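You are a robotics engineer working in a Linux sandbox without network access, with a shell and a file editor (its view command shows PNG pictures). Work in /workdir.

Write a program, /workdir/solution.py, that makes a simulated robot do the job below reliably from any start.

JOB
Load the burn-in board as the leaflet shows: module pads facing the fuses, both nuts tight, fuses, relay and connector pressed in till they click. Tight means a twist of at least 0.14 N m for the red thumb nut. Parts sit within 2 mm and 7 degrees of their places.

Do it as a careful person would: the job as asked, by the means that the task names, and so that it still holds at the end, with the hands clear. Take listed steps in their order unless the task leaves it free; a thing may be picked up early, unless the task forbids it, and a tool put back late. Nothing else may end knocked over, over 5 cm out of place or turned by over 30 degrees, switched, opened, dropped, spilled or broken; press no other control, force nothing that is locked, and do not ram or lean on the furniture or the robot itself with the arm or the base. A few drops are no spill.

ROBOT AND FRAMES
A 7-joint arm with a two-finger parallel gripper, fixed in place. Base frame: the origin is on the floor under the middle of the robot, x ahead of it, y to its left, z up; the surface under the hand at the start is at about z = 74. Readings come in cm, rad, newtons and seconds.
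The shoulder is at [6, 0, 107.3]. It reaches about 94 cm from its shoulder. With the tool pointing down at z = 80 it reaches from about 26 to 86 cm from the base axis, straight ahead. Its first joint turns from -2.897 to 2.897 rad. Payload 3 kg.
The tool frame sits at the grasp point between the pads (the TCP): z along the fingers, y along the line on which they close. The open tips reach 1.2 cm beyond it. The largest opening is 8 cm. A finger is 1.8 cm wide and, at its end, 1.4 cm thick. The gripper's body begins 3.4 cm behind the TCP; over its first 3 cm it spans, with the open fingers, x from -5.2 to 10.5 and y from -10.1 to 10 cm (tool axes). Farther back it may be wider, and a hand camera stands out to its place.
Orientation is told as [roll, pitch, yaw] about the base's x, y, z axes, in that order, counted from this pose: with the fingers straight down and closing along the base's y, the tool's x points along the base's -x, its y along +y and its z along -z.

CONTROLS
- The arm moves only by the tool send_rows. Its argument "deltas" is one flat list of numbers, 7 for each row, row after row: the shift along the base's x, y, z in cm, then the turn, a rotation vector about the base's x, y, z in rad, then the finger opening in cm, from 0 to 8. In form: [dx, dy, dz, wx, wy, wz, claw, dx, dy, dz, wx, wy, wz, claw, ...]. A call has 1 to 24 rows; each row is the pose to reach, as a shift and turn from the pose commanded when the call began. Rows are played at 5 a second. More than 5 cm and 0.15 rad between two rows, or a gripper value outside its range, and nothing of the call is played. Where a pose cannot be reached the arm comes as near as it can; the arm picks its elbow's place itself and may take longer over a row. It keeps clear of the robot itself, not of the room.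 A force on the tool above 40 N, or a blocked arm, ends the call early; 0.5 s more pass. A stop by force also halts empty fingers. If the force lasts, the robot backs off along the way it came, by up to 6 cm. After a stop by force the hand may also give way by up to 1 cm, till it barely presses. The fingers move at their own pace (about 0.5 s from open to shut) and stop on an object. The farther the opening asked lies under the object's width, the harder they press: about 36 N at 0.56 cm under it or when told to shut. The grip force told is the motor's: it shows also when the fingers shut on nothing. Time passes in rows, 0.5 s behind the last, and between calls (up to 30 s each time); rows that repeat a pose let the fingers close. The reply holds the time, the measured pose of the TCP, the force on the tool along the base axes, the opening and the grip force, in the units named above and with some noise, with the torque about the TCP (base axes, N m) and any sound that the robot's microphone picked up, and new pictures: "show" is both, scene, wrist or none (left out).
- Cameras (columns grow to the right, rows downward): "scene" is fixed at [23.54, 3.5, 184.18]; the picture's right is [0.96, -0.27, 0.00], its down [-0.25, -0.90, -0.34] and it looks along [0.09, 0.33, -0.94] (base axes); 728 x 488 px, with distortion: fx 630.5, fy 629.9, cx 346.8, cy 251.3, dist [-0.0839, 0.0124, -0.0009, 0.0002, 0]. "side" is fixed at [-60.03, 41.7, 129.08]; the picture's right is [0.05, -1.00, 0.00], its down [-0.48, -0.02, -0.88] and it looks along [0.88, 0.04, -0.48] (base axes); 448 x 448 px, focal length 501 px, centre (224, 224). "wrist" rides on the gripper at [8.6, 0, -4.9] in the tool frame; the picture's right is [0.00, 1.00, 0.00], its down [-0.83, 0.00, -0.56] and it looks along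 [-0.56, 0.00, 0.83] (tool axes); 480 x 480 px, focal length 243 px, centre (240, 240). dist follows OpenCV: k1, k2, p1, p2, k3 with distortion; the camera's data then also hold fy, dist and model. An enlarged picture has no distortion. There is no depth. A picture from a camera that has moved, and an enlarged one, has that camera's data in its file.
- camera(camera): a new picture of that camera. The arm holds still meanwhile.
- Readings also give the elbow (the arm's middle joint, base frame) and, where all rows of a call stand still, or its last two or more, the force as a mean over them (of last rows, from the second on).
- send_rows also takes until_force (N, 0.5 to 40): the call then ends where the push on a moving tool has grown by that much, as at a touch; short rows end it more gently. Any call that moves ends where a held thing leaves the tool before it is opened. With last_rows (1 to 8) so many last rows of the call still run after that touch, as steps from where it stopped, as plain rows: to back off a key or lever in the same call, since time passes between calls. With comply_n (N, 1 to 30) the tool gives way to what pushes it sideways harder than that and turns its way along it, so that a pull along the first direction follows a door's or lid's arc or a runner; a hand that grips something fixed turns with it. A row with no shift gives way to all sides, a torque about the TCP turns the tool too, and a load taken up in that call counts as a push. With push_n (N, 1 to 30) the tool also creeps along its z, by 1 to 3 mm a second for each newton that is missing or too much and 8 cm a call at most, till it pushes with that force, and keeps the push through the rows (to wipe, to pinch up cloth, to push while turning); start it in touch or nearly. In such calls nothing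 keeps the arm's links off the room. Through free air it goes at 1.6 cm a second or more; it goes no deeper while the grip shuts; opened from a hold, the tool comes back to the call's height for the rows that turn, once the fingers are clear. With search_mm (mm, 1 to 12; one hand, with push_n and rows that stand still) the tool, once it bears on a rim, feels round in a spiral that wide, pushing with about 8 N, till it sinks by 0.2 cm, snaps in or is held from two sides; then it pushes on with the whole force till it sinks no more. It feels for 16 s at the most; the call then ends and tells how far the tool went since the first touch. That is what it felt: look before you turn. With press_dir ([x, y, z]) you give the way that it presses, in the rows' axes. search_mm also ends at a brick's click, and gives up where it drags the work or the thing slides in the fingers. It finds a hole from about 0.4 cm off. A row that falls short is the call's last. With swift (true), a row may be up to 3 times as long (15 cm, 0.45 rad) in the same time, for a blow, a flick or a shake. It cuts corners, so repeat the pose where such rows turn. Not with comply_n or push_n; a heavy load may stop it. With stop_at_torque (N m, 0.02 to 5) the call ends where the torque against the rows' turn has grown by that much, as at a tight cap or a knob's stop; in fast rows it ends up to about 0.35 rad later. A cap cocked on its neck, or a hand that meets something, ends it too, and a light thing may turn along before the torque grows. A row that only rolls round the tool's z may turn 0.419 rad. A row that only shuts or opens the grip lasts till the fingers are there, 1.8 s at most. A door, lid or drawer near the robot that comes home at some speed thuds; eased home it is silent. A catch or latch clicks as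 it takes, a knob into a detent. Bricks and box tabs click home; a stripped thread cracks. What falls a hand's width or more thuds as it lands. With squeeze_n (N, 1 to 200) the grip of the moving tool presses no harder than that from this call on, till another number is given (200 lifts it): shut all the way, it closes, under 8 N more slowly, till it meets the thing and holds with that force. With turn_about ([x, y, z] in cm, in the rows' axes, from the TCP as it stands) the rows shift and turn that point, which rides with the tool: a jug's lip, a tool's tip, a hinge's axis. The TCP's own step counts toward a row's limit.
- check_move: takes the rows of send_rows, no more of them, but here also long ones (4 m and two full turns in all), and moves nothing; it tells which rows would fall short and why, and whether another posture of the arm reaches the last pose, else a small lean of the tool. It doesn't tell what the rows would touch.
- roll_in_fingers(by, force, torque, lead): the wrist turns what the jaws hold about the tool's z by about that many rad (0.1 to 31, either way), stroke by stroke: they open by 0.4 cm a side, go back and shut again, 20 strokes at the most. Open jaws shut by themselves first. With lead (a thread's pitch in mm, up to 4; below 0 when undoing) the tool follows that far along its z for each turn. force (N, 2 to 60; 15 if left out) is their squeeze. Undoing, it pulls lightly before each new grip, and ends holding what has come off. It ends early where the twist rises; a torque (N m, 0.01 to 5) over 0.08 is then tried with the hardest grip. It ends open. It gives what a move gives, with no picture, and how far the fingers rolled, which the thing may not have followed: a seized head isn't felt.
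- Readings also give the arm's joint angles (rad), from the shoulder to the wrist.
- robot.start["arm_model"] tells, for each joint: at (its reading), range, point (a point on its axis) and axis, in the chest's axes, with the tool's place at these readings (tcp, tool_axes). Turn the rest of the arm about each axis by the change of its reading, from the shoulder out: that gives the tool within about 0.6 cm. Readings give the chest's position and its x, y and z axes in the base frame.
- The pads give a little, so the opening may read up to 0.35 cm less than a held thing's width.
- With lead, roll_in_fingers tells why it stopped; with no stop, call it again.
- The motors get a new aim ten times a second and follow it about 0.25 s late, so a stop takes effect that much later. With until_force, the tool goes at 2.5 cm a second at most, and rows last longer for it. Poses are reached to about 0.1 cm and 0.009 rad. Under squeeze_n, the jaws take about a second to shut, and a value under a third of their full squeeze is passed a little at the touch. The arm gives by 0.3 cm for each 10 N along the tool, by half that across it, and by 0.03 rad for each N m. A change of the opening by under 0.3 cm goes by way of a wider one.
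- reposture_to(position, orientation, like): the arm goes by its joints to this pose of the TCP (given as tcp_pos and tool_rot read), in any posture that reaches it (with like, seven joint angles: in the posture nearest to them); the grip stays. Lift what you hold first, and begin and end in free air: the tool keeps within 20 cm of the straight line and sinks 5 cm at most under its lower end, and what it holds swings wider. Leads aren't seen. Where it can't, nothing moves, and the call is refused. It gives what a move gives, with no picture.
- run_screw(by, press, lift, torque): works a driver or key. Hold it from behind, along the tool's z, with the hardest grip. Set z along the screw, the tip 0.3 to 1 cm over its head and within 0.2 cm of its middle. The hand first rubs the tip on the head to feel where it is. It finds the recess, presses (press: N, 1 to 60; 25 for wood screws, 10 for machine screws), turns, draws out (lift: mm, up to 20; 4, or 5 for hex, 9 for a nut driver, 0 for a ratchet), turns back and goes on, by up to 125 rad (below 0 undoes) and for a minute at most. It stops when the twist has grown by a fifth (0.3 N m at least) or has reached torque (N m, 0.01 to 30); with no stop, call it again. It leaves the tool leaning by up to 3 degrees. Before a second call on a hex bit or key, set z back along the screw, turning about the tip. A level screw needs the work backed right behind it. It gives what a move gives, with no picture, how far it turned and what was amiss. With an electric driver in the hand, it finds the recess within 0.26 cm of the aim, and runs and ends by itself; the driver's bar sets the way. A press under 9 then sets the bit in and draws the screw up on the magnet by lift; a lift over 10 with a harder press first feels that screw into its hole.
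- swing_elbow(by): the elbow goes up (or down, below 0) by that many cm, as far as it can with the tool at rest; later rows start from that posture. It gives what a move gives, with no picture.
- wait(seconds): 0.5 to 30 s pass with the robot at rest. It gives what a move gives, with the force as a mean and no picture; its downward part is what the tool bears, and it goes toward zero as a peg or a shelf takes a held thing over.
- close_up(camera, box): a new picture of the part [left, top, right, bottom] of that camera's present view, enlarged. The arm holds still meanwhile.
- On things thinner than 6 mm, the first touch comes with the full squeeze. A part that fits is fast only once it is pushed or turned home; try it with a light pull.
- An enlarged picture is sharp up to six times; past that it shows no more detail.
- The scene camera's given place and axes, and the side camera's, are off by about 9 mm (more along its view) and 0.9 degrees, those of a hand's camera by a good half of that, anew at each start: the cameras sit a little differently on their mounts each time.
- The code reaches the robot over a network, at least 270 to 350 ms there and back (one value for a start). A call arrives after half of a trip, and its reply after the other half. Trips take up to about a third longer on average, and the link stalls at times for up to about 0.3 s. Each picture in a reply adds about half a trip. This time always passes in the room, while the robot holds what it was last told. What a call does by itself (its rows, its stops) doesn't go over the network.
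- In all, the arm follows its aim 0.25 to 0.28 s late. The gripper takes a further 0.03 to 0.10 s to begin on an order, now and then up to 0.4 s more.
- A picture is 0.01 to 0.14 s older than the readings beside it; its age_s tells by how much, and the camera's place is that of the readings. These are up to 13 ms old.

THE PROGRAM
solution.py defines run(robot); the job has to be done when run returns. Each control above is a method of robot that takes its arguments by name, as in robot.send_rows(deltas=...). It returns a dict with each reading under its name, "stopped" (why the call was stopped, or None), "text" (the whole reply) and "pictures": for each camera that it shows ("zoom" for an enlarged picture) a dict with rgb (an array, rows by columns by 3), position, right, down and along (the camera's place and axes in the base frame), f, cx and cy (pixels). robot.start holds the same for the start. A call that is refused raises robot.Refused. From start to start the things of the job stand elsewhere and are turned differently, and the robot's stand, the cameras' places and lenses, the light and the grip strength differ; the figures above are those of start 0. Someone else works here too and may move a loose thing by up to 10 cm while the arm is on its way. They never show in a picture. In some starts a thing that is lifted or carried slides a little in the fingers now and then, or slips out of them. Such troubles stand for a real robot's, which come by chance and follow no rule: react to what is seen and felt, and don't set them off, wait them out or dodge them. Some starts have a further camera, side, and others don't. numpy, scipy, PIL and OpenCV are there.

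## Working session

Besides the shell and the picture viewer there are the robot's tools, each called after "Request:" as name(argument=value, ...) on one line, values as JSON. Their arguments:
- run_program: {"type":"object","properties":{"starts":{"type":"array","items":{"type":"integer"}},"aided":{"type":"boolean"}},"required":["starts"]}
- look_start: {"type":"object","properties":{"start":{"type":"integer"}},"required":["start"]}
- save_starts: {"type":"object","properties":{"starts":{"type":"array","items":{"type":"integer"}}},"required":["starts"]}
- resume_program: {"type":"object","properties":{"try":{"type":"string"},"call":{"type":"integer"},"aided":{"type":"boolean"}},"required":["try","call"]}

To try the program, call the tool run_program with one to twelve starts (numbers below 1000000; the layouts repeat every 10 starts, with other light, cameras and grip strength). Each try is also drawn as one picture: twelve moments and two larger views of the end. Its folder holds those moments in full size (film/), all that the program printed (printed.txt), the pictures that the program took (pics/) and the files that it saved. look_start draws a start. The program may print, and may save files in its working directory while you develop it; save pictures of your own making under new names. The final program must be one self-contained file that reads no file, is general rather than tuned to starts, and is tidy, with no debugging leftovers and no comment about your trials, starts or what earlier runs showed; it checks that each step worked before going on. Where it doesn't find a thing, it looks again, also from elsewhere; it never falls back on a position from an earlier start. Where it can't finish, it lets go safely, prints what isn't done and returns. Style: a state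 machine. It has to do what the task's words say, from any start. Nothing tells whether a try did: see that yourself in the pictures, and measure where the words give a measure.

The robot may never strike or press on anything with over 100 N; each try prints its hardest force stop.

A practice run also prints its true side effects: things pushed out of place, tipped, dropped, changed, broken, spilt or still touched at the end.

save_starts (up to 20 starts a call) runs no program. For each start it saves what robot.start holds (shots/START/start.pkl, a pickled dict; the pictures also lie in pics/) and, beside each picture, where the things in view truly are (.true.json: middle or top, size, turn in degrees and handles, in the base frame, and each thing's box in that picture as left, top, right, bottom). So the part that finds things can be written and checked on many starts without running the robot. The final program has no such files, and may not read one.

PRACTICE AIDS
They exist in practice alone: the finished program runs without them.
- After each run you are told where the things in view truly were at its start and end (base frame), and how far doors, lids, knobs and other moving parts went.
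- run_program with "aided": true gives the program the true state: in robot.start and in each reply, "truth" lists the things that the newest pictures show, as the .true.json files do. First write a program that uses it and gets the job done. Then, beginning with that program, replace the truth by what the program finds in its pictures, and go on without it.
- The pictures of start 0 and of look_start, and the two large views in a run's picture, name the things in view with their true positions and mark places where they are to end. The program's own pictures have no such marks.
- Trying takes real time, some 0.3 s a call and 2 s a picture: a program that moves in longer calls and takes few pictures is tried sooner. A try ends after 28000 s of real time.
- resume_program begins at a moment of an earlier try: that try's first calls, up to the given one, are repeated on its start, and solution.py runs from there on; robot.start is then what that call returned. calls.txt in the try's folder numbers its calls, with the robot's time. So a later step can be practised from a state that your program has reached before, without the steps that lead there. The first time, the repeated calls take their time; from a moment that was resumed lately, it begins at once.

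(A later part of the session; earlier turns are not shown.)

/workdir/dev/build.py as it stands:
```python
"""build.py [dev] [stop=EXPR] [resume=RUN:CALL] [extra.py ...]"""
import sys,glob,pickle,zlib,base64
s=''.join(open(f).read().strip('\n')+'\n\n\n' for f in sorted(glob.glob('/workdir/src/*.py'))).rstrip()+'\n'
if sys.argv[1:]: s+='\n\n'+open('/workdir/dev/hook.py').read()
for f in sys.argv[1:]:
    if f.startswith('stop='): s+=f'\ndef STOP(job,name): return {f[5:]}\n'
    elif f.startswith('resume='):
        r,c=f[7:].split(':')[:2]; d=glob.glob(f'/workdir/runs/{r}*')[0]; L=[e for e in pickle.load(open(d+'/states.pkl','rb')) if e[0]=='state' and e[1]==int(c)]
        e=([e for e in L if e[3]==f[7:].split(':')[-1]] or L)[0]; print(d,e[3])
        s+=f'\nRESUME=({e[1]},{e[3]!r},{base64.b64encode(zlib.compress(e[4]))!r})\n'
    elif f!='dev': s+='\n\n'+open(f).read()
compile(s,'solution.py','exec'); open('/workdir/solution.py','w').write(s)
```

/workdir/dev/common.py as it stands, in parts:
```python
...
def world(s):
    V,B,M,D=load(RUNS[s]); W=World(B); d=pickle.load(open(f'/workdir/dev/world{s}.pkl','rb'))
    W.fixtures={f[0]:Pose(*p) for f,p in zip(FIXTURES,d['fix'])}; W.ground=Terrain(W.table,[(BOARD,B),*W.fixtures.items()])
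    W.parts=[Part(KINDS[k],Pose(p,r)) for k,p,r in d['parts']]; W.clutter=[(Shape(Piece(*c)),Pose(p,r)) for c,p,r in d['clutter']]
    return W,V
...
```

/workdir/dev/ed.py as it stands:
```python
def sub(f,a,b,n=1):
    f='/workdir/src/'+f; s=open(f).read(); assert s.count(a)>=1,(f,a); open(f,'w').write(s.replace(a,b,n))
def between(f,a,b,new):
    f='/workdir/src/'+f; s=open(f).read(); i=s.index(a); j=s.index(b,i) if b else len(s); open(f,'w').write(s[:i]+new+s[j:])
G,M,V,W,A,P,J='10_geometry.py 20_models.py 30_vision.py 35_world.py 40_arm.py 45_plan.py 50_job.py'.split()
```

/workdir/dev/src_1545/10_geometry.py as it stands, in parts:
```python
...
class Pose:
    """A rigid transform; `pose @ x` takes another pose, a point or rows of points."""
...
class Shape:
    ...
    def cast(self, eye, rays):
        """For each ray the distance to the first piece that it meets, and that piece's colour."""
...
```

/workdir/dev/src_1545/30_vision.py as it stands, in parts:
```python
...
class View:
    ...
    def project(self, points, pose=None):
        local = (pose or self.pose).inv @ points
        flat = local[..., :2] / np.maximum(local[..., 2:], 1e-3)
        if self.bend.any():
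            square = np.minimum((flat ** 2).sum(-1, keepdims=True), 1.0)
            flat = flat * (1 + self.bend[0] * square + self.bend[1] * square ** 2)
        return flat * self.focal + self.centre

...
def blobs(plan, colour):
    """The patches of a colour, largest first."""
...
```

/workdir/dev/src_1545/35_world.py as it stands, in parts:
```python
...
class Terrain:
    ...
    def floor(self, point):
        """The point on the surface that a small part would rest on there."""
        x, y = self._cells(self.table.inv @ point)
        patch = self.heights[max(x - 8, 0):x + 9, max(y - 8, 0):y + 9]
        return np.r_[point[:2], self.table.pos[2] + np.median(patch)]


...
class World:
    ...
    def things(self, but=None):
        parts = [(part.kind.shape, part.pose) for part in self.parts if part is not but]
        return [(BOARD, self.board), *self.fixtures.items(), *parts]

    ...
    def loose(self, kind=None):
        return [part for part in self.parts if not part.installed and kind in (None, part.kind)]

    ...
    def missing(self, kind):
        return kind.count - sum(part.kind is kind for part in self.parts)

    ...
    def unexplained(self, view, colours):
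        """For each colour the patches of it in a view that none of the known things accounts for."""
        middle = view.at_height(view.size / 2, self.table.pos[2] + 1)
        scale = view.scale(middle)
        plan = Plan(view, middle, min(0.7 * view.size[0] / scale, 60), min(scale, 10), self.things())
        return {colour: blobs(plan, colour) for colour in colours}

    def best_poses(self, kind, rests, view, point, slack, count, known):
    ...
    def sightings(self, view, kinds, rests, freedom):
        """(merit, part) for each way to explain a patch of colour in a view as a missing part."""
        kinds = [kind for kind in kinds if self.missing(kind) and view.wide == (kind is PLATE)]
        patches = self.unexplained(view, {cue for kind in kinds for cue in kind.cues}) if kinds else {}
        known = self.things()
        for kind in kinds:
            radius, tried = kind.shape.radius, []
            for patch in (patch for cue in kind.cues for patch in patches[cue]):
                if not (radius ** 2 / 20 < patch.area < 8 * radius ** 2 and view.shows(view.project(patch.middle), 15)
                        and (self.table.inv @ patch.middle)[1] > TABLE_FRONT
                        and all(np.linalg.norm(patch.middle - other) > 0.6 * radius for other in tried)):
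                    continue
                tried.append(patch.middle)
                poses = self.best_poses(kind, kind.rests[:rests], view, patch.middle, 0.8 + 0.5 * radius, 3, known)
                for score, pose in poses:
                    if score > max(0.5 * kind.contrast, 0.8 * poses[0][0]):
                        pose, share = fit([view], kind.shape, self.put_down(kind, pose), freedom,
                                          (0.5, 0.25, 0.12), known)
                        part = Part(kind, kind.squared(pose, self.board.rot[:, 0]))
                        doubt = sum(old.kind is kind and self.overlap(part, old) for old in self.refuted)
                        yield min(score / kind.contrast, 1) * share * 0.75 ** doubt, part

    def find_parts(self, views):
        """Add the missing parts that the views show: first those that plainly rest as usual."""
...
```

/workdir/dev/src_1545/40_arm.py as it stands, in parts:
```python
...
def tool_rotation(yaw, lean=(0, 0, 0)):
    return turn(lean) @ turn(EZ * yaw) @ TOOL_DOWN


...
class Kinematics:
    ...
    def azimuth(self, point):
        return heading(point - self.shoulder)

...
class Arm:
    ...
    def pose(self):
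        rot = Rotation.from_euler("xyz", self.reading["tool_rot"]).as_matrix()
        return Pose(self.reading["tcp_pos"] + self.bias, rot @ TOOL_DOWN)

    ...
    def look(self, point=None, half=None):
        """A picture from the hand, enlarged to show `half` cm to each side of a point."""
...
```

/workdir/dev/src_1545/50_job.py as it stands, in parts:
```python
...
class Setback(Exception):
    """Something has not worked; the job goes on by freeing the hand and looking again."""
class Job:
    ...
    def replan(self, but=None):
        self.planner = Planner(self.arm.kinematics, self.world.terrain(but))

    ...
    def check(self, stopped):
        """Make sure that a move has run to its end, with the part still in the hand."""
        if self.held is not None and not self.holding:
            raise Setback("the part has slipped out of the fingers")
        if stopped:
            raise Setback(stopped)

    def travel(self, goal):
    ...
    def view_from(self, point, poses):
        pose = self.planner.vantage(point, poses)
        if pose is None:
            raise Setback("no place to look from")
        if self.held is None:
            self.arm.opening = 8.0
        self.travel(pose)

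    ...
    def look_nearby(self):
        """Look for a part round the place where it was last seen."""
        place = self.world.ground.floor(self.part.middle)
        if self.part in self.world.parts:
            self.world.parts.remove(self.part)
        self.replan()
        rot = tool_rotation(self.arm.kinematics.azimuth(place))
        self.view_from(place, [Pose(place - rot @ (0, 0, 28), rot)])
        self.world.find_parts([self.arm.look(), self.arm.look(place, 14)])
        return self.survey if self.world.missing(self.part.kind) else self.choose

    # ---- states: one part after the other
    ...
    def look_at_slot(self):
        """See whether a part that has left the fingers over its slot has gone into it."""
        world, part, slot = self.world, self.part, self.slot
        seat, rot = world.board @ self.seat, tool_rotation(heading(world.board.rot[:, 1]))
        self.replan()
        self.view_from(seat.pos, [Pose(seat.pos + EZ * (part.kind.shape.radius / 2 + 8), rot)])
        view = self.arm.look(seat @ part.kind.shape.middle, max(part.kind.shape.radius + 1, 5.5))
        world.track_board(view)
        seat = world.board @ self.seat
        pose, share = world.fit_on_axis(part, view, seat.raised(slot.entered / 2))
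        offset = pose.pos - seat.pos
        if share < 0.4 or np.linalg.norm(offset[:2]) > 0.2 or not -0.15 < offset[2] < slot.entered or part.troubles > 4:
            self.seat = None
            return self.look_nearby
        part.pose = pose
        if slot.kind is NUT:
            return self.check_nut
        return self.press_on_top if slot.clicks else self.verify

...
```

View /workdir/pics/a.png

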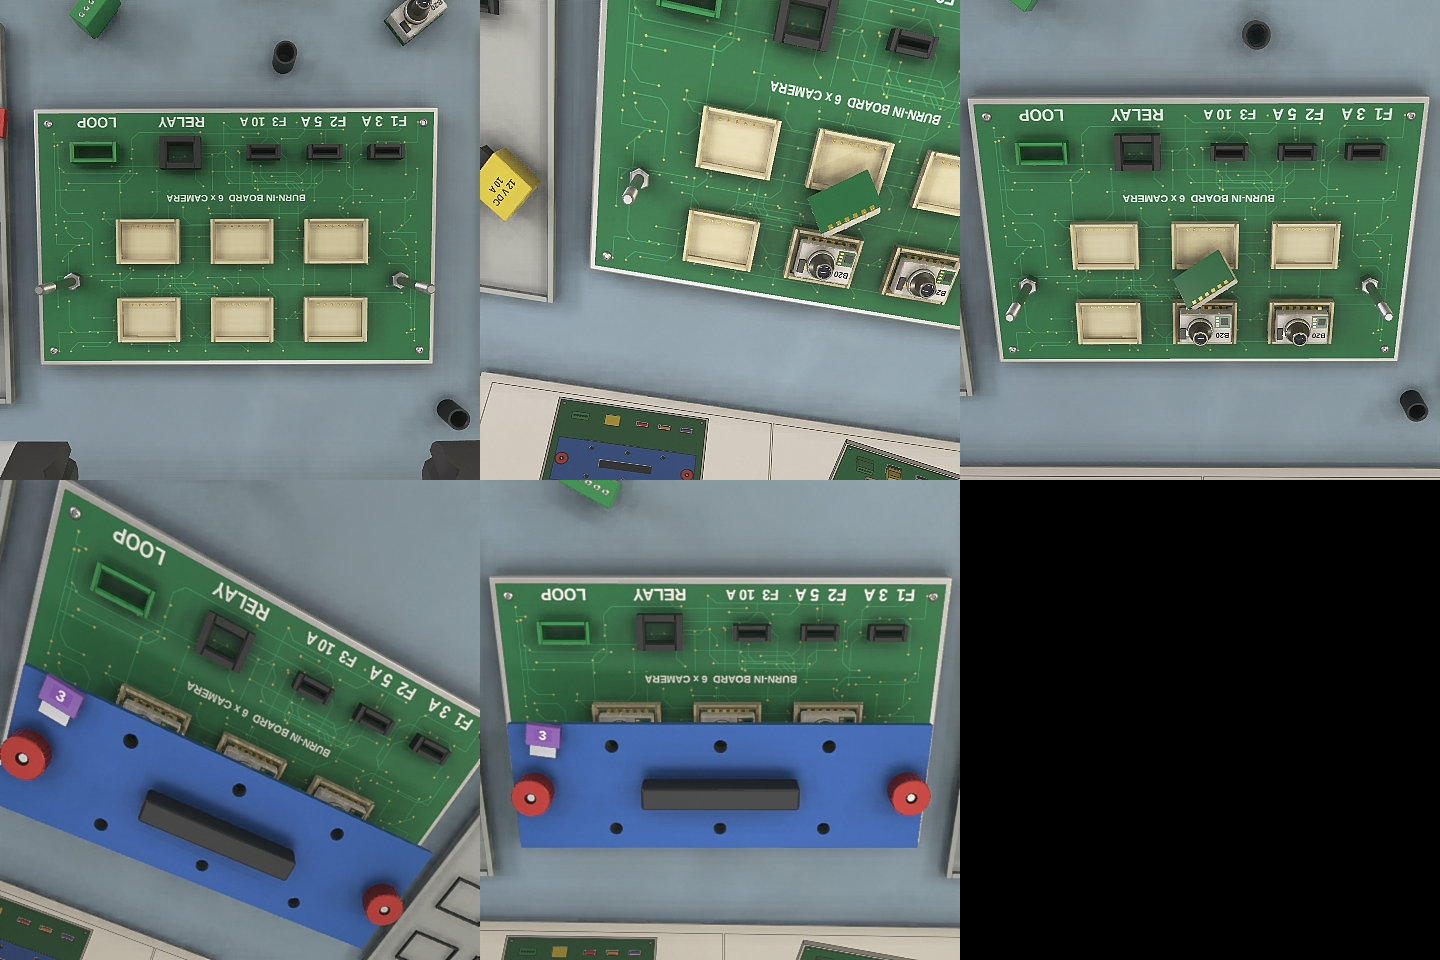

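```bash
cd /workdir/dev; PYTHONPATH=. python3 - <<'E'
from ed import *
sub(J,"not -0.15 < offset[2] < slot.entered","not -0.35 < offset[2] < slot.entered")
sub(W,"0.75 ** doubt","0.55 ** doubt")
sub(J,"            raise Setback(stopped)\n","            raise Setback(stopped.split(\";\")[0])\n")
sub(J,'''        place = self.world.ground.floor(self.part.middle)
        if self.part in self.world.parts:
            self.world.parts.remove(self.part)
        self.replan()
        rot = tool_rotation(self.arm.kinematics.azimuth(place))
        self.view_from(place, [Pose(place - rot @ (0, 0, 28), rot)])
        self.world.find_parts([self.arm.look(), self.arm.look(place, 14)])
        return self.survey if self.world.missing(self.part.kind) else self.choose
''','''        world, lost = self.world, self.part
        place = world.ground.floor(lost.middle)
        world.parts = [part for part in world.parts if part is not lost]
        self.replan()
        rot = tool_rotation(self.arm.kinematics.azimuth(place))
        self.view_from(place, [Pose(place - rot @ (0, 0, 28), rot)])
        world.find_parts([self.arm.look(), self.arm.look(place, 14)])
        if world.missing(lost.kind):
            return self.survey
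        min(world.loose(lost.kind), key=lambda part: np.linalg.norm(part.middle - place)).troubles = lost.troubles
        return self.choose
''')
sub(W,'''        return {colour: blobs(plan, colour) for colour in colours}
''','''        return {colour: [self.raised_patch(view, patch) for patch in blobs(plan, colour)] for colour in colours}

    def raised_patch(self, view, patch):
        """A patch brought nearer along the line of sight if something high, such as the plate, lies under it."""
        sight = patch.middle - view.pose.pos
        share = (view.cast(self.things(), view.project(patch.middle))[0][0] - 0.5) / np.linalg.norm(sight)
        return patch._replace(middle=view.pose.pos + sight * share) if share < 0.95 else patch
''')
E
python3 build.py dev; python3 t74.py 039_start109 "purple fuse" "(10.2,-0.2,4.5)" 629:633; cat t68.py
```

```text
630 patches [3.4] scale 20.3
     0.78 [ 9.9 -0.3  4.5] 90 [0.96, 0.98]
     0.57 [ 9.9 -0.1  5.2] 180 [0.34, 0.74]
     0.55 [10.  -0.3  4.5] 90 [0.96, 0.98]
633 patches [3.2] scale 17.7
     0.78 [ 9.9 -0.3  4.5] 90 [0.93, 0.98]
     0.55 [ 9.8 -0.1  5.2] 180 [0.31, 0.63]
     0.55 [10.  -0.3  4.5] 90 [1.0, 0.95]
# regression of find_parts on recorded first surveys: python3 t68.py old|new runs...
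from st import *
if sys.argv[1]=='old': PAINTS.update({"red": (2, 15, 0.4), "orange": (27, 12, 0.4), "yellow": (50, 13, 0.42), "green": (132, 32, 0.26),"blue": (219, 18, 0.38), "purple": (278, 28, 0.26)})
_s=World.sightings
ALL=[]
def s(self,*a):
    for m,p in _s(self,*a):
        p.merit=m; ALL.append(p); yield m,p
World.sightings=s
R=sys.argv[2:] or [f'039_start{s}' for s in range(100,110)]
for run in R:
    L=int(run[-1]); ref=[(KINDS[k],Pose(p,r)) for k,p,r in pickle.load(open(f'world{L}.pkl','rb'))['parts']]
    g=[]
    for e,j,v in pics(run,['survey']):
        if j.surveys>1: break
        g.append((e,j,v))
    ALL.clear(); views=[v for _,_,v in g]; W=g[-1][1].world; W.find_fixtures(views); W.parts=[]; W.find_parts(views)
    true=lambda p: any(k is p.kind and np.linalg.norm((q@k.shape.middle-p.middle)[:2])<2 for k,q in ref)
    f=lambda p:f"{p.kind.name[:3]}{p.merit:.2f}"
    false={}
    for p in ALL:
        if not true(p) and p.merit>.3: false[p.kind.name]=max(false.get(p.kind.name,p),p,key=lambda p:p.merit)
    print(run[4:],'missing',[k.name for k in KINDS if W.missing(k)],'WRONG',[(f(p),*(W.board.inv@p.middle)[:2].round(0).tolist()) for p in W.parts if not true(p)],'low',[f(p) for p in W.parts if p.merit<.7 and p.kind is not MODULE],'false',[f(p) for p in false.values()],flush=True)
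```

```bash
cd /workdir/dev; timeout 250 python3 t68.py new 039_start100 039_start104 039_start108; cd ..; python3 dev/build.py dev
```

```text
start100 missing [] WRONG [] low [] false ['mod0.33', 'hoo0.43']
start104 missing [] WRONG [] low ['hoo0.70'] false ['mod0.32', 'hoo0.33', 'red0.31']
start108 missing [] WRONG [] low ['con0.65', 'hoo0.63'] false ['red0.32']
```

Request:
run_program(starts=[110,111,112,113,114,115,116,117,608,119,603,605])

```text
start 110: the program ran to its end; ended at 1120 s after 655 calls; force stops 0; side effects: none; picture: runs/045_start110/film.png
truly, at the start (base frame, cm): camera module middle [-0.7, 50.8, 75.3], turned -158.0 degrees; lens hood middle [20.2, 34.3, 74.9], turned -172.0 degrees; camera module middle [25.2, 73.0, 75.3], turned 90.0 degrees; lens hood middle [26.8, 29.6, 74.9], turned 61.0 degrees; camera module middle [23.3, 62.5, 75.8], turned -45.0 degrees; lens hood middle [4.3, 57.1, 75.4], turned 162.0 degrees; camera module middle [15.9, 77.6, 75.3], turned 144.0 degrees; lens hood middle [11.6, 37.1, 74.9], turned 1.0 degrees; camera module middle [4.3, 47.3, 75.3], turned 174.0 degrees; lens hood middle [-5.2, 57.4, 74.9], turned -19.0 degrees; camera module middle [13.0, 55.0, 75.8], turned -174.0 degrees; lens hood middle [29.1, 24.3, 74.9], turned -103.0 degrees; hold-down plate middle [56.6, 27.2, 76.5], turned -45.0 degrees; red thumb nut middle [40.2, 51.3, 74.7], turned 122.0 degrees; red thumb nut middle [44.5, 13.0, 75.2], turned -146.0 degrees; purple blade fuse middle [57.7, 12.9, 74.8], turned -38.0 degrees
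truly, at the end (base frame, cm): camera module middle [31.1, 51.5, 77.0], turned -46.0 degrees; lens hood middle [35.7, 46.8, 78.3], turned 156.0 degrees; camera module middle [27.5, 47.9, 77.0], turned -46.0 degrees; lens hood middle [32.0, 43.3, 78.3], turned 31.0 degrees; camera module middle [39.8, 42.7, 77.0], turned -46.0 degrees; lens hood middle [36.5, 38.8, 78.3], turned 159.0 degrees; camera module middle [31.7, 43.5, 77.0], turned -46.0 degrees; lens hood middle [31.3, 51.2, 78.4], turned -62.0 degrees; camera module middle [36.2, 39.0, 77.0], turned -46.0 degrees; lens hood middle [40.0, 42.4, 78.3], turned -20.0 degrees; camera module middle [35.5, 47.1, 77.0], turned -45.0 degrees; lens hood middle [27.8, 47.6, 78.3], turned -42.0 degrees; hold-down plate middle [34.0, 45.0, 80.3], turned -46.0 degrees; red thumb nut middle [26.4, 52.7, 80.4], turned 134.0 degrees; red thumb nut middle [41.5, 37.2, 80.4], turned 164.0 degrees; purple blade fuse middle [21.1, 46.1, 76.6], turned -46.0 degrees
module 1: in place
module 2: in place
module 3: in place
module 4: in place
module 5: in place
module 6: in place
hood 1: in place
hood 2: in place
hood 3: in place
hood 4: in place
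hood 5: in place
hood 6: in place
plate: in place
nut 1: in place
nut 2: in place
running nut 2 down: 0.13 N m
tightening nut 1: 0.24 N m
tightening nut 2: 0.22 N m
purple fuse: clicked home
orange fuse: clicked home
red fuse: clicked home
relay: clicked home
connector: clicked home
real 1418 sim 1119.5 calls 655 pics 121 done 24

start 111: the program ran to its end; ended at 1167 s after 684 calls; force stops 2, the hardest at 40 N; side effects: none; picture: runs/045_start111/film.png
truly, at the start (base frame, cm): camera module middle [65.8, 45.2, 75.3], turned -92.0 degrees; lens hood middle [50.6, 50.6, 74.9], turned 160.0 degrees; camera module middle [36.8, 28.9, 75.8], turned -109.0 degrees; lens hood middle [34.7, 20.9, 74.9], turned -111.0 degrees; camera module middle [30.7, 32.5, 75.3], turned -165.0 degrees; lens hood middle [38.7, 49.8, 74.9], turned -163.0 degrees; camera module middle [44.2, 48.3, 75.3], turned 150.0 degrees; lens hood middle [65.2, 32.3, 74.9], turned -98.0 degrees; camera module middle [60.5, 45.6, 75.3], turned 104.0 degrees; lens hood middle [29.2, 13.0, 74.9], turned -179.0 degrees; camera module middle [46.2, 40.4, 75.8], turned 163.0 degrees; lens hood middle [34.1, 16.9, 74.9], turned -146.0 degrees; hold-down plate middle [58.2, -28.0, 76.5], turned -48.0 degrees; red thumb nut middle [33.3, 4.8, 74.7], turned -13.0 degrees; red thumb nut middle [38.9, -37.3, 74.7], turned 27.0 degrees; purple blade fuse middle [44.6, -37.0, 74.3], turned -94.0 degrees
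truly, at the end (base frame, cm): camera module middle [53.5, 2.2, 77.0], turned -90.0 degrees; lens hood middle [48.3, 14.2, 78.3], turned -171.0 degrees; camera module middle [53.5, 8.5, 77.0], turned -90.0 degrees; lens hood middle [53.5, 8.1, 78.3], turned -172.0 degrees; camera module middle [53.5, 14.7, 77.0], turned -90.0 degrees; lens hood middle [53.5, 1.8, 78.4], turned -163.0 degrees; camera module middle [48.3, 8.4, 77.0], turned -90.0 degrees; lens hood middle [48.3, 8.0, 78.3], turned -68.0 degrees; camera module middle [48.3, 14.6, 77.0], turned -90.0 degrees; lens hood middle [48.4, 2.0, 78.3], turned 136.0 degrees; camera module middle [48.4, 2.3, 77.0], turned -90.0 degrees; lens hood middle [53.5, 14.4, 78.3], turned 178.0 degrees; hold-down plate middle [50.9, 8.1, 80.3], turned 90.0 degrees; red thumb nut middle [50.9, -2.7, 80.4], turned 70.0 degrees; red thumb nut middle [50.9, 18.9, 80.4], turned 177.0 degrees; purple blade fuse middle [42.5, 17.9, 76.7], turned -90.0 degrees
module 1: in place
module 2: in place
module 3: in place
module 4: in place
module 5: in place
module 6: the part has slipped out of the fingers
module 6: in place
hood 1: in place
hood 2: in place
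hood 3: in place
hood 4: in place
hood 5: in place
hood 6: in place
plate: in place
nut 1: in place
nut 2: in place
running nut 2 down: stopped in row 2: the force on the tool passed its limit at 40 N (the readings are from after the stop)
running nut 2 down: 0.10 N m
tightening nut 1: stopped in row 2: the force on the tool passed its limit at 40 N (the readings are from after the stop)
tightening nut 1: 0.23 N m
tightening nut 2: 0.23 N m
purple fuse: clicked home
orange fuse: clicked home
red fuse: clicked home
relay: clicked home
connector: clicked home
real 1476 sim 1166.5 calls 684 pics 130 done 24

start 112: the program ran to its end; ended at 1060 s after 636 calls; force stops 0; side effects: none; picture: runs/045_start112/film.png
truly, at the start (base frame, cm): camera module middle [-1.3, 67.1, 75.3], turned -78.0 degrees; lens hood middle [4.9, 45.0, 74.9], turned 165.0 degrees; camera module middle [20.2, 82.0, 75.3], turned -113.0 degrees; lens hood middle [20.5, 36.4, 74.9], turned 5.0 degrees; camera module middle [18.1, 55.7, 75.8], turned -21.0 degrees; lens hood middle [0.1, 50.4, 74.9], turned 50.0 degrees; camera module middle [-8.1, 62.8, 75.3], turned 44.0 degrees; lens hood middle [17.6, 38.8, 74.9], turned -157.0 degrees; camera module middle [14.1, 51.8, 75.8], turned -121.0 degrees; lens hood middle [3.4, 71.6, 74.9], turned 89.0 degrees; camera module middle [23.9, 75.1, 75.3], turned 152.0 degrees; lens hood middle [8.9, 41.4, 74.9], turned -117.0 degrees; hold-down plate middle [56.6, 27.2, 76.5], turned -45.0 degrees; red thumb nut middle [31.3, 21.2, 74.7], turned 110.0 degrees; red thumb nut middle [49.3, 7.4, 75.2], turned 87.0 degrees; purple blade fuse middle [41.3, 15.6, 74.8], turned -21.0 degrees
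truly, at the end (base frame, cm): camera module middle [31.5, 43.2, 77.0], turned -46.0 degrees; lens hood middle [31.8, 43.0, 78.4], turned 133.0 degrees; camera module middle [35.9, 38.8, 77.0], turned -46.0 degrees; lens hood middle [31.4, 51.0, 78.3], turned -28.0 degrees; camera module middle [31.1, 51.3, 77.0], turned -46.0 degrees; lens hood middle [36.1, 38.5, 78.4], turned 49.0 degrees; camera module middle [39.6, 42.3, 77.0], turned -46.0 degrees; lens hood middle [35.5, 46.6, 78.4], turned 171.0 degrees; camera module middle [27.3, 47.6, 77.0], turned -46.0 degrees; lens hood middle [27.6, 47.3, 78.3], turned 117.0 degrees; camera module middle [35.3, 46.8, 77.0], turned -46.0 degrees; lens hood middle [39.8, 42.0, 78.4], turned -118.0 degrees; hold-down plate middle [33.7, 44.7, 80.4], turned -47.0 degrees; red thumb nut middle [26.2, 52.5, 80.3], turned 41.0 degrees; red thumb nut middle [41.2, 36.9, 80.6], turned -2.0 degrees; purple blade fuse middle [20.8, 46.0, 76.6], turned -46.0 degrees
module 1: in place
module 2: in place
module 3: in place
module 4: in place
module 5: in place
module 6: in place
hood 1: in place
hood 2: in place
hood 3: in place
hood 4: in place
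hood 5: in place
hood 6: in place
plate: in place
nut 1: in place
nut 2: in place
running nut 2 down: 0.18 N m
tightening nut 1: 0.24 N m
tightening nut 2: 0.25 N m
purple fuse: clicked home
orange fuse: clicked home
red fuse: clicked home
relay: clicked home
connector: clicked home
real 1353 sim 1059.8 calls 636 pics 122 done 24

start 113: the program ran to its end; ended at 1148 s after 659 calls; force stops 0; side effects: none; picture: runs/045_start113/film.png
truly, at the start (base frame, cm): camera module middle [78.7, 5.9, 75.3], turned 63.0 degrees; lens hood middle [59.1, -4.5, 75.4], turned -13.0 degrees; camera module middle [63.6, -8.8, 75.8], turned 86.0 degrees; lens hood middle [52.1, -0.2, 74.9], turned -16.0 degrees; camera module middle [72.1, 13.1, 75.3], turned 140.0 degrees; lens hood middle [58.6, 9.4, 74.9], turned -86.0 degrees; camera module middle [45.0, -6.1, 75.3], turned 144.0 degrees; lens hood middle [81.5, -1.5, 74.9], turned 3.0 degrees; camera module middle [86.4, -11.5, 75.3], turned -85.0 degrees; lens hood middle [39.0, -11.7, 74.9], turned 65.0 degrees; camera module middle [41.9, -15.3, 75.3], turned -132.0 degrees; lens hood middle [68.4, -24.1, 74.7], turned -37.0 degrees; hold-down plate middle [25.9, -58.6, 76.0], turned -31.0 degrees; red thumb nut middle [38.5, -50.4, 75.2], turned -144.0 degrees; red thumb nut middle [34.2, -23.5, 74.7], turned -89.0 degrees; purple blade fuse middle [36.5, -19.6, 74.3], turned -37.0 degrees
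truly, at the end (base frame, cm): camera module middle [55.0, -20.3, 77.0], turned -135.0 degrees; lens hood middle [49.7, -33.0, 78.4], turned -11.0 degrees; camera module middle [49.9, -32.7, 77.0], turned -135.0 degrees; lens hood middle [54.0, -28.5, 78.3], turned -15.0 degrees; camera module middle [54.2, -28.3, 77.0], turned -135.0 degrees; lens hood middle [54.7, -20.6, 78.3], turned -54.0 degrees; camera module middle [58.7, -24.0, 77.0], turned -135.0 degrees; lens hood middle [50.3, -25.0, 78.3], turned 3.0 degrees; camera module middle [50.6, -24.7, 77.0], turned -135.0 degrees; lens hood middle [58.4, -24.3, 78.3], turned 4.0 degrees; camera module middle [46.2, -29.1, 77.0], turned -135.0 degrees; lens hood middle [45.9, -29.4, 78.3], turned -105.0 degrees; hold-down plate middle [52.2, -26.8, 80.3], turned 45.0 degrees; red thumb nut middle [59.8, -19.2, 80.4], turned 126.0 degrees; red thumb nut middle [44.5, -34.4, 80.4], turned -26.0 degrees; purple blade fuse middle [53.2, -13.9, 76.6], turned -135.0 degrees
module 1: the fingers came down on something
module 1: in place
module 2: in place
module 3: in place
module 4: in place
module 5: the part has slipped out of the fingers
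module 5: in place
module 6: in place
hood 1: in place
hood 2: in place
hood 3: in place
hood 4: in place
hood 5: in place
hood 6: in place
plate: in place
nut 1: in place
nut 2: in place
running nut 2 down: 0.10 N m
tightening nut 1: 0.24 N m
tightening nut 2: 0.31 N m
purple fuse: clicked home
orange fuse: clicked home
red fuse: clicked home
relay: clicked home
connector: clicked home
real 1426 sim 1148.2 calls 659 pics 124 done 24

start 114: the program ran to its end; ended at 1220 s after 693 calls; force stops 2, the hardest at 40 N; side effects: none; picture: runs/045_start114/film.png
truly, at the start (base frame, cm): camera module middle [46.4, 41.2, 75.8], turned 87.0 degrees; lens hood middle [34.6, 22.6, 74.9], turned -172.0 degrees; camera module middle [37.2, 32.5, 75.8], turned 74.0 degrees; lens hood middle [45.8, 53.4, 74.9], turned -140.0 degrees; camera module middle [34.0, 17.8, 75.3], turned 95.0 degrees; lens hood middle [43.4, 46.7, 75.4], turned -166.0 degrees; camera module middle [31.5, 43.2, 75.3], turned 74.0 degrees; lens hood middle [32.0, 38.3, 74.9], turned 116.0 degrees; camera module middle [66.4, 48.3, 75.3], turned -152.0 degrees; lens hood middle [40.1, 42.2, 75.4], turned -117.0 degrees; camera module middle [64.2, 41.7, 75.3], turned -146.0 degrees; lens hood middle [33.9, 7.1, 74.9], turned -74.0 degrees; hold-down plate middle [60.5, -17.1, 76.1], turned -165.0 degrees; red thumb nut middle [49.9, -36.2, 74.7], turned 105.0 degrees; red thumb nut middle [32.0, 2.4, 74.7], turned -179.0 degrees; purple blade fuse middle [45.2, -25.1, 74.8], turned 35.0 degrees
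truly, at the end (base frame, cm): camera module middle [48.4, 19.6, 77.0], turned -90.0 degrees; lens hood middle [53.6, 19.2, 78.4], turned 37.0 degrees; camera module middle [53.5, 7.3, 77.0], turned -90.0 degrees; lens hood middle [48.4, 19.3, 78.3], turned -112.0 degrees; camera module middle [53.5, 13.5, 77.0], turned -90.0 degrees; lens hood middle [53.5, 13.1, 78.3], turned -167.0 degrees; camera module middle [48.3, 7.3, 77.0], turned -90.0 degrees; lens hood middle [53.5, 6.9, 78.3], turned 116.0 degrees; camera module middle [53.6, 19.6, 77.0], turned -90.0 degrees; lens hood middle [48.4, 13.0, 78.3], turned -115.0 degrees; camera module middle [48.3, 13.4, 77.0], turned -90.0 degrees; lens hood middle [48.3, 6.9, 78.3], turned -104.0 degrees; hold-down plate middle [51.0, 13.0, 80.3], turned -90.0 degrees; red thumb nut middle [51.0, 23.8, 80.4], turned 36.0 degrees; red thumb nut middle [50.9, 2.2, 80.4], turned 118.0 degrees; purple blade fuse middle [42.6, 22.9, 76.6], turned -90.0 degrees
module 1: in place
module 2: in place
module 3: in place
module 4: in place
module 5: in place
module 6: in place
hood 1: in place
hood 2: in place
hood 3: in place
hood 4: in place
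hood 5: in place
hood 6: in place
plate: in place
nut 1: in place
nut 2: in place
running nut 2 down: stopped in row 2: the force on the tool passed its limit at 40 N (the readings are from after the stop)
running nut 2 down: 0.11 N m
tightening nut 1: 0.25 N m
tightening nut 2: 0.25 N m
purple fuse: clicked home
orange fuse: clicked home
red fuse: clicked home
relay: clicked home
connector: clicked home
real 1511 sim 1220.0 calls 693 pics 128 done 24

start 115: the program ran to its end; ended at 1077 s after 640 calls; force stops 0; side effects: none; picture: runs/045_start115/film.png
truly, at the start (base frame, cm): camera module middle [16.2, 51.7, 75.3], turned -6.0 degrees; lens hood middle [33.4, 73.0, 74.9], turned -131.0 degrees; camera module middle [-4.4, 72.0, 75.3], turned -96.0 degrees; lens hood middle [6.2, 71.8, 75.4], turned 149.0 degrees; camera module middle [25.5, 74.5, 75.8], turned -45.0 degrees; lens hood middle [24.5, 47.5, 74.9], turned 80.0 degrees; camera module middle [1.1, 81.7, 75.3], turned 1.0 degrees; lens hood middle [21.5, 43.3, 74.9], turned 15.0 degrees; camera module middle [-1.4, 63.4, 75.3], turned 33.0 degrees; lens hood middle [6.9, 59.5, 74.9], turned 105.0 degrees; camera module middle [28.5, 84.0, 75.3], turned 19.0 degrees; lens hood middle [12.6, 72.8, 75.4], turned 134.0 degrees; hold-down plate middle [66.3, 33.2, 76.5], turned 111.0 degrees; red thumb nut middle [62.8, 15.5, 74.7], turned -103.0 degrees; red thumb nut middle [47.3, 23.7, 75.2], turned -78.0 degrees; purple blade fuse middle [46.7, 17.7, 74.3], turned 149.0 degrees
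truly, at the end (base frame, cm): camera module middle [38.8, 57.9, 77.0], turned -45.0 degrees; lens hood middle [35.3, 53.9, 78.3], turned -101.0 degrees; camera module middle [35.1, 54.2, 77.0], turned -46.0 degrees; lens hood middle [39.0, 57.7, 78.3], turned 146.0 degrees; camera module middle [43.1, 53.4, 77.0], turned -45.0 degrees; lens hood middle [30.9, 58.4, 78.3], turned 110.0 degrees; camera module middle [30.7, 58.7, 77.0], turned -45.0 degrees; lens hood middle [43.3, 53.1, 78.4], turned -16.0 degrees; camera module middle [34.4, 62.2, 77.0], turned -45.0 degrees; lens hood middle [39.6, 49.5, 78.3], turned 104.0 degrees; camera module middle [39.4, 49.8, 77.0], turned -45.0 degrees; lens hood middle [34.6, 62.0, 78.3], turned -138.0 degrees; hold-down plate middle [37.1, 55.7, 80.3], turned 134.0 degrees; red thumb nut middle [29.6, 63.4, 80.4], turned 98.0 degrees; red thumb nut middle [44.8, 48.0, 80.4], turned -13.0 degrees; purple blade fuse middle [24.3, 56.8, 76.6], turned -44.0 degrees
module 1: in place
module 2: the part has slipped out of the fingers
module 2: in place
module 3: in place
module 4: in place
module 5: in place
module 6: in place
hood 1: in place
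hood 2: in place
hood 3: in place
hood 4: in place
hood 5: in place
hood 6: in place
plate: in place
nut 1: in place
nut 2: in place
running nut 2 down: 0.20 N m
tightening nut 1: 0.22 N m
tightening nut 2: 0.26 N m
purple fuse: clicked home
orange fuse: clicked home
red fuse: clicked home
relay: clicked home
connector: clicked home
real 1320 sim 1076.5 calls 640 pics 127 done 24

start 116: the program ran to its end; ended at 1083 s after 636 calls; force stops 0; side effects: none; picture: runs/045_start116/film.png
truly, at the start (base frame, cm): camera module middle [60.7, 49.3, 75.8], turned -90.0 degrees; lens hood middle [63.0, 54.8, 74.9], turned 51.0 degrees; camera module middle [51.1, 47.4, 75.8], turned 155.0 degrees; lens hood middle [69.4, 54.8, 74.9], turned 60.0 degrees; camera module middle [39.3, 28.2, 75.3], turned -75.0 degrees; lens hood middle [41.9, 47.3, 75.4], turned -93.0 degrees; camera module middle [68.8, 47.5, 75.3], turned 59.0 degrees; lens hood middle [60.3, 43.2, 75.4], turned 5.0 degrees; camera module middle [52.5, 58.3, 75.3], turned 119.0 degrees; lens hood middle [36.2, 20.2, 74.9], turned -51.0 degrees; camera module middle [65.0, 16.2, 75.3], turned 103.0 degrees; lens hood middle [39.4, 23.9, 74.9], turned -5.0 degrees; hold-down plate middle [50.9, -31.6, 76.2], turned -2.0 degrees; red thumb nut middle [40.5, 5.8, 74.7], turned 70.0 degrees; red thumb nut middle [41.6, -17.3, 75.2], turned 87.0 degrees; purple blade fuse middle [53.8, -19.3, 74.8], turned -128.0 degrees
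truly, at the end (base frame, cm): camera module middle [58.3, 12.1, 77.0], turned -91.0 degrees; lens hood middle [53.1, 24.1, 78.3], turned -9.0 degrees; camera module middle [58.3, 18.2, 77.0], turned -90.0 degrees; lens hood middle [53.1, 11.8, 78.4], turned 31.0 degrees; camera module middle [58.4, 24.4, 77.0], turned -91.0 degrees; lens hood middle [58.4, 24.0, 78.3], turned 116.0 degrees; camera module middle [53.1, 18.2, 77.0], turned -90.0 degrees; lens hood middle [53.1, 17.9, 78.3], turned 4.0 degrees; camera module middle [53.1, 24.5, 77.0], turned -91.0 degrees; lens hood middle [58.3, 17.8, 78.3], turned -51.0 degrees; camera module middle [53.1, 12.1, 77.0], turned -91.0 degrees; lens hood middle [58.3, 11.8, 78.3], turned -36.0 degrees; hold-down plate middle [55.7, 17.8, 80.3], turned 90.0 degrees; red thumb nut middle [55.8, 28.6, 80.4], turned 179.0 degrees; red thumb nut middle [55.6, 7.0, 80.4], turned -178.0 degrees; purple blade fuse middle [47.4, 27.8, 76.6], turned -90.0 degrees
module 1: in place
module 2: in place
module 3: in place
module 4: in place
module 5: the fingers closed to 0.03 cm, not on the part
module 5: in place
module 6: in place
hood 1: in place
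hood 2: in place
hood 3: in place
hood 4: in place
hood 5: in place
hood 6: in place
plate: in place
nut 1: in place
nut 2: in place
running nut 2 down: 0.11 N m
tightening nut 1: 0.26 N m
tightening nut 2: 0.24 N m
purple fuse: clicked home
orange fuse: clicked home
red fuse: clicked home
relay: clicked home
connector: clicked home
real 1372 sim 1083.0 calls 636 pics 122 done 24

start 117: the program ran to its end; ended at 1014 s after 613 calls; force stops 0; side effects: none; picture: runs/045_start117/film.png
truly, at the start (base frame, cm): camera module middle [48.2, 58.6, 75.3], turned 136.0 degrees; lens hood middle [38.8, 59.0, 74.9], turned 58.0 degrees; camera module middle [35.4, 49.6, 75.3], turned -123.0 degrees; lens hood middle [35.2, 33.8, 74.9], turned 116.0 degrees; camera module middle [34.8, 17.6, 75.3], turned 84.0 degrees; lens hood middle [65.9, 44.8, 74.9], turned -175.0 degrees; camera module middle [44.7, 39.3, 75.8], turned -180.0 degrees; lens hood middle [37.7, 23.2, 74.9], turned 167.0 degrees; camera module middle [55.4, 59.9, 75.3], turned -59.0 degrees; lens hood middle [41.2, 15.6, 74.9], turned -61.0 degrees; camera module middle [51.4, 36.8, 75.8], turned -5.0 degrees; lens hood middle [37.7, 9.6, 74.9], turned -57.0 degrees; hold-down plate middle [59.4, -16.7, 76.5], turned -87.0 degrees; red thumb nut middle [36.1, 3.1, 74.7], turned -66.0 degrees; red thumb nut middle [42.0, -25.5, 74.7], turned -40.0 degrees; purple blade fuse middle [53.1, 0.0, 74.8], turned -50.0 degrees
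truly, at the end (base frame, cm): camera module middle [53.0, 12.2, 77.0], turned -90.0 degrees; lens hood middle [58.3, 11.8, 78.4], turned 28.0 degrees; camera module middle [58.2, 24.5, 77.0], turned -89.0 degrees; lens hood middle [58.2, 18.1, 78.4], turned 117.0 degrees; camera module middle [58.2, 18.4, 77.0], turned -90.0 degrees; lens hood middle [53.0, 18.0, 78.4], turned -145.0 degrees; camera module middle [52.9, 24.5, 77.0], turned -90.0 degrees; lens hood middle [53.0, 11.9, 78.4], turned 151.0 degrees; camera module middle [58.3, 12.2, 77.0], turned -90.0 degrees; lens hood middle [58.2, 24.1, 78.3], turned 29.0 degrees; camera module middle [53.0, 18.3, 77.0], turned -90.0 degrees; lens hood middle [52.9, 24.1, 78.3], turned -27.0 degrees; hold-down plate middle [55.5, 18.0, 80.4], turned 90.0 degrees; red thumb nut middle [55.6, 7.1, 80.6], turned -138.0 degrees; red thumb nut middle [55.6, 28.7, 80.4], turned -68.0 degrees; purple blade fuse middle [47.2, 27.8, 76.6], turned -90.0 degrees
module 1: in place
module 2: in place
module 3: in place
module 4: in place
module 5: in place
module 6: in place
hood 1: in place
hood 2: the fingers closed to 0.00 cm, not on the part
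hood 2: in place
hood 3: in place
hood 4: in place
hood 5: in place
hood 6: in place
plate: in place
nut 1: in place
nut 2: in place
running nut 2 down: 0.12 N m
tightening nut 1: 0.24 N m
tightening nut 2: 0.23 N m
purple fuse: clicked home
orange fuse: clicked home
red fuse: clicked home
relay: clicked home
connector: clicked home
real 1201 sim 1014.0 calls 613 pics 123 done 24

start 608: the program ran to its end; ended at 1195 s after 691 calls; force stops 0; side effects: none; picture: runs/045_start608/film.png
truly, at the start (base frame, cm): camera module middle [30.8, 72.3, 75.3], turned -130.0 degrees; lens hood middle [26.5, 61.2, 75.5], turned -153.0 degrees; camera module middle [13.8, 44.6, 75.8], turned -177.0 degrees; lens hood middle [30.1, 21.2, 74.9], turned -5.0 degrees; camera module middle [54.1, 38.1, 75.3], turned -46.0 degrees; lens hood middle [14.0, 33.2, 74.9], turned 34.0 degrees; camera module middle [8.2, 64.4, 75.3], turned 50.0 degrees; lens hood middle [14.9, 37.7, 74.9], turned 149.0 degrees; camera module middle [20.3, 71.1, 75.3], turned 28.0 degrees; lens hood middle [17.8, 35.9, 74.9], turned 65.0 degrees; camera module middle [21.7, 30.1, 75.3], turned -109.0 degrees; lens hood middle [7.2, 43.7, 74.9], turned -38.0 degrees; hold-down plate middle [71.5, 21.6, 76.0], turned 56.0 degrees; red thumb nut middle [54.4, 19.8, 75.2], turned -13.0 degrees; red thumb nut middle [43.5, 6.5, 74.7], turned -33.0 degrees; purple blade fuse middle [33.6, 17.2, 74.3], turned 73.0 degrees
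truly, at the end (base frame, cm): camera module middle [38.8, 36.6, 77.0], turned -45.0 degrees; lens hood middle [39.0, 36.3, 78.3], turned 153.0 degrees; camera module middle [46.8, 35.9, 77.0], turned -45.0 degrees; lens hood middle [47.1, 35.6, 78.4], turned 175.0 degrees; camera module middle [43.2, 32.2, 77.0], turned -45.0 degrees; lens hood middle [42.7, 40.1, 78.4], turned 33.0 degrees; camera module middle [42.5, 40.3, 77.0], turned -45.0 degrees; lens hood middle [43.5, 32.0, 78.4], turned 146.0 degrees; camera module middle [34.5, 41.0, 77.0], turned -45.0 degrees; lens hood middle [38.3, 44.4, 78.4], turned 7.0 degrees; camera module middle [38.1, 44.6, 77.0], turned -45.0 degrees; lens hood middle [34.7, 40.7, 78.3], turned -38.0 degrees; hold-down plate middle [40.8, 38.1, 80.3], turned 135.0 degrees; red thumb nut middle [33.3, 45.8, 80.4], turned 97.0 degrees; red thumb nut middle [48.5, 30.5, 80.5], turned -27.0 degrees; purple blade fuse middle [28.0, 39.2, 76.6], turned -45.0 degrees
module 1: in place
module 2: in place
module 3: in place
module 4: in place
module 5: in place
module 6: in place
hood 1: in place
hood 2: in place
hood 3: the part has slipped out of the fingers
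hood 3: in place
hood 4: in place
hood 5: in place
hood 6: the part has slipped out of the fingers
hood 6: in place
plate: in place
nut 1: in place
nut 2: in place
running nut 2 down: 0.10 N m
tightening nut 1: 0.22 N m
tightening nut 2: 0.26 N m
purple fuse: clicked home
orange fuse: clicked home
red fuse: clicked home
relay: clicked home
connector: clicked home
real 1464 sim 1194.9 calls 691 pics 145 done 24

start 119: the program ran to its end; ended at 1036 s after 595 calls; force stops 0; side effects: none; picture: runs/045_start119/film.png
truly, at the start (base frame, cm): camera module middle [60.3, 11.8, 75.8], turned -117.0 degrees; lens hood middle [63.5, 20.5, 74.9], turned 121.0 degrees; camera module middle [70.1, -1.6, 75.8], turned -135.0 degrees; lens hood middle [61.3, 23.1, 74.9], turned 23.0 degrees; camera module middle [70.9, 24.5, 75.3], turned 131.0 degrees; lens hood middle [88.8, -8.1, 74.9], turned 44.0 degrees; camera module middle [46.5, 12.9, 75.3], turned -177.0 degrees; lens hood middle [76.8, -4.9, 74.9], turned -75.0 degrees; camera module middle [37.5, -5.2, 75.3], turned -50.0 degrees; lens hood middle [79.6, 4.2, 74.9], turned 126.0 degrees; camera module middle [54.5, 18.5, 75.3], turned -54.0 degrees; lens hood middle [59.9, 3.6, 75.4], turned 131.0 degrees; hold-down plate middle [28.9, -46.1, 76.5], turned -126.0 degrees; red thumb nut middle [11.1, -32.5, 75.2], turned 132.0 degrees; red thumb nut middle [10.6, -43.3, 74.7], turned 119.0 degrees; purple blade fuse middle [24.1, -23.1, 74.8], turned -126.0 degrees
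truly, at the end (base frame, cm): camera module middle [51.5, -9.8, 77.0], turned -135.0 degrees; lens hood middle [42.4, -18.7, 78.3], turned 60.0 degrees; camera module middle [47.1, -14.1, 77.0], turned -135.0 degrees; lens hood middle [51.3, -10.0, 78.4], turned 54.0 degrees; camera module middle [42.7, -18.5, 77.0], turned -135.0 degrees; lens hood middle [50.5, -18.1, 78.3], turned 14.0 degrees; camera module middle [46.4, -22.2, 77.0], turned -135.0 degrees; lens hood middle [54.9, -13.7, 78.3], turned -135.0 degrees; camera module middle [55.2, -13.5, 77.0], turned -135.0 degrees; lens hood middle [46.9, -14.3, 78.3], turned 66.0 degrees; camera module middle [50.8, -17.9, 77.0], turned -135.0 degrees; lens hood middle [46.1, -22.4, 78.3], turned 130.0 degrees; hold-down plate middle [48.7, -16.4, 80.3], turned -135.0 degrees; red thumb nut middle [56.4, -8.7, 80.4], turned 106.0 degrees; red thumb nut middle [41.0, -23.9, 80.4], turned 44.0 degrees; purple blade fuse middle [49.8, -3.4, 76.6], turned -135.0 degrees
module 1: in place
module 2: in place
module 3: in place
module 4: in place
module 5: in place
module 6: in place
hood 1: in place
hood 2: in place
hood 3: in place
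hood 4: in place
hood 5: in place
hood 6: in place
plate: in place
nut 1: the fingers closed to 0.02 cm, not on the part
nut 1: in place
nut 2: in place
running nut 2 down: 0.10 N m
tightening nut 1: 0.28 N m
tightening nut 2: 0.22 N m
purple fuse: clicked home
orange fuse: clicked home
red fuse: clicked home
relay: clicked home
connector: clicked home
real 1315 sim 1036.0 calls 595 pics 122 done 24

start 603: the program ran to its end; ended at 1075 s after 617 calls; force stops 0; side effects: none; picture: runs/045_start603/film.png
truly, at the start (base frame, cm): camera module middle [78.7, 5.9, 75.3], turned 63.0 degrees; lens hood middle [59.1, -4.5, 75.4], turned -13.0 degrees; camera module middle [63.6, -8.8, 75.8], turned 86.0 degrees; lens hood middle [52.1, -0.2, 74.9], turned -16.0 degrees; camera module middle [72.1, 13.1, 75.3], turned 140.0 degrees; lens hood middle [58.6, 9.4, 74.9], turned -86.0 degrees; camera module middle [45.0, -6.1, 75.3], turned 144.0 degrees; lens hood middle [81.5, -1.5, 74.9], turned 3.0 degrees; camera module middle [86.4, -11.5, 75.3], turned -85.0 degrees; lens hood middle [39.0, -11.7, 74.9], turned 65.0 degrees; camera module middle [41.9, -15.3, 75.3], turned -132.0 degrees; lens hood middle [68.4, -24.1, 74.7], turned -37.0 degrees; hold-down plate middle [25.9, -58.6, 76.0], turned -31.0 degrees; red thumb nut middle [38.5, -50.4, 75.2], turned -144.0 degrees; red thumb nut middle [34.2, -23.5, 74.7], turned -89.0 degrees; purple blade fuse middle [36.5, -19.6, 74.3], turned -37.0 degrees
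truly, at the end (base frame, cm): camera module middle [54.9, -20.3, 77.0], turned -136.0 degrees; lens hood middle [49.5, -32.8, 78.3], turned -12.0 degrees; camera module middle [50.5, -24.6, 77.0], turned -135.0 degrees; lens hood middle [53.9, -28.6, 78.3], turned -16.0 degrees; camera module middle [54.2, -28.4, 77.0], turned -135.0 degrees; lens hood middle [54.7, -20.5, 78.3], turned -57.0 degrees; camera module middle [49.8, -32.6, 77.0], turned -136.0 degrees; lens hood middle [50.2, -24.9, 78.3], turned 3.0 degrees; camera module middle [46.1, -29.0, 77.0], turned -135.0 degrees; lens hood middle [58.3, -24.2, 78.3], turned 94.0 degrees; camera module middle [58.5, -24.0, 77.0], turned -136.0 degrees; lens hood middle [45.9, -29.3, 78.3], turned -81.0 degrees; hold-down plate middle [52.0, -26.8, 80.3], turned 45.0 degrees; red thumb nut middle [59.7, -19.1, 80.4], turned 116.0 degrees; red thumb nut middle [44.3, -34.3, 80.4], turned -6.0 degrees; purple blade fuse middle [53.1, -13.9, 76.6], turned -136.0 degrees
module 1: in place
module 2: in place
module 3: in place
module 4: in place
module 5: in place
module 6: in place
hood 1: in place
hood 2: in place
hood 3: in place
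hood 4: in place
hood 5: in place
hood 6: in place
plate: in place
nut 1: in place
nut 2: in place
running nut 2 down: 0.10 N m
tightening nut 1: 0.22 N m
tightening nut 2: 0.26 N m
purple fuse: clicked home
orange fuse: clicked home
red fuse: clicked home
relay: clicked home
connector: clicked home
real 1292 sim 1075.3 calls 617 pics 120 done 24

start 605: the program ran to its end; ended at 1369 s after 779 calls; force stops 0; side effects: none; picture: runs/045_start605/film.png
truly, at the start (base frame, cm): camera module middle [16.2, 51.7, 75.3], turned -6.0 degrees; lens hood middle [33.4, 73.0, 74.9], turned -131.0 degrees; camera module middle [-4.4, 72.0, 75.3], turned -96.0 degrees; lens hood middle [6.2, 71.8, 75.4], turned 149.0 degrees; camera module middle [25.5, 74.5, 75.8], turned -45.0 degrees; lens hood middle [24.5, 47.5, 74.9], turned 80.0 degrees; camera module middle [1.1, 81.7, 75.3], turned 1.0 degrees; lens hood middle [21.5, 43.3, 74.9], turned 15.0 degrees; camera module middle [-1.4, 63.4, 75.3], turned 33.0 degrees; lens hood middle [6.9, 59.5, 74.9], turned 105.0 degrees; camera module middle [28.5, 84.0, 75.3], turned 19.0 degrees; lens hood middle [12.6, 72.8, 75.4], turned 134.0 degrees; hold-down plate middle [66.3, 33.2, 76.5], turned 111.0 degrees; red thumb nut middle [62.8, 15.5, 74.7], turned -103.0 degrees; red thumb nut middle [47.3, 23.7, 75.2], turned -78.0 degrees; purple blade fuse middle [46.7, 17.7, 74.3], turned 149.0 degrees
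truly, at the end (base frame, cm): camera module middle [34.7, 62.1, 77.0], turned -45.0 degrees; lens hood middle [31.1, 58.2, 78.3], turned -102.0 degrees; camera module middle [39.0, 57.7, 77.0], turned -45.0 degrees; camera module middle [30.9, 58.5, 77.0], turned -45.0 degrees; lens hood middle [43.5, 53.1, 78.4], turned 80.0 degrees; camera module middle [35.4, 54.1, 77.0], turned -45.0 degrees; lens hood middle [40.0, 49.5, 78.3], turned 14.0 degrees; camera module middle [43.3, 53.3, 77.0], turned -45.0 degrees; lens hood middle [35.6, 53.8, 78.3], turned 136.0 degrees; camera module middle [39.7, 49.7, 77.0], turned -45.0 degrees; hold-down plate middle [37.5, 55.6, 80.3], turned 135.0 degrees; red thumb nut middle [29.8, 63.2, 80.4], turned 54.0 degrees; red thumb nut middle [45.1, 48.0, 80.4], turned 13.0 degrees; purple blade fuse middle [24.5, 56.6, 76.6], turned -45.0 degrees; orange blade fuse middle [27.4, 53.8, 76.6], turned 135.0 degrees; red blade fuse middle [30.2, 51.0, 76.6], turned -45.0 degrees
module 1: the part has slipped out of the fingers
module 1: in place
module 2: in place
module 3: in place
module 4: in place
module 5: in place
module 6: in place
hood 1: in place
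hood 2: in place
hood 3: in place
hood 4: in place
hood 5: in place
hood 6: the part is not where it was seen
hood 6: in place
plate: in place
nut 1: in place
nut 2: in place
running nut 2 down: 0.10 N m
tightening nut 1: 0.22 N m
tightening nut 2: 0.26 N m
purple fuse: clicked home
orange fuse: the part has slipped out of the fingers
orange fuse: the part does not sit well in the fingers
orange fuse: clicked home
red fuse: clicked home
relay: the part has slipped out of the fingers
relay: clicked home
connector: clicked home
real 1590 sim 1369.0 calls 779 pics 178 done 24
```

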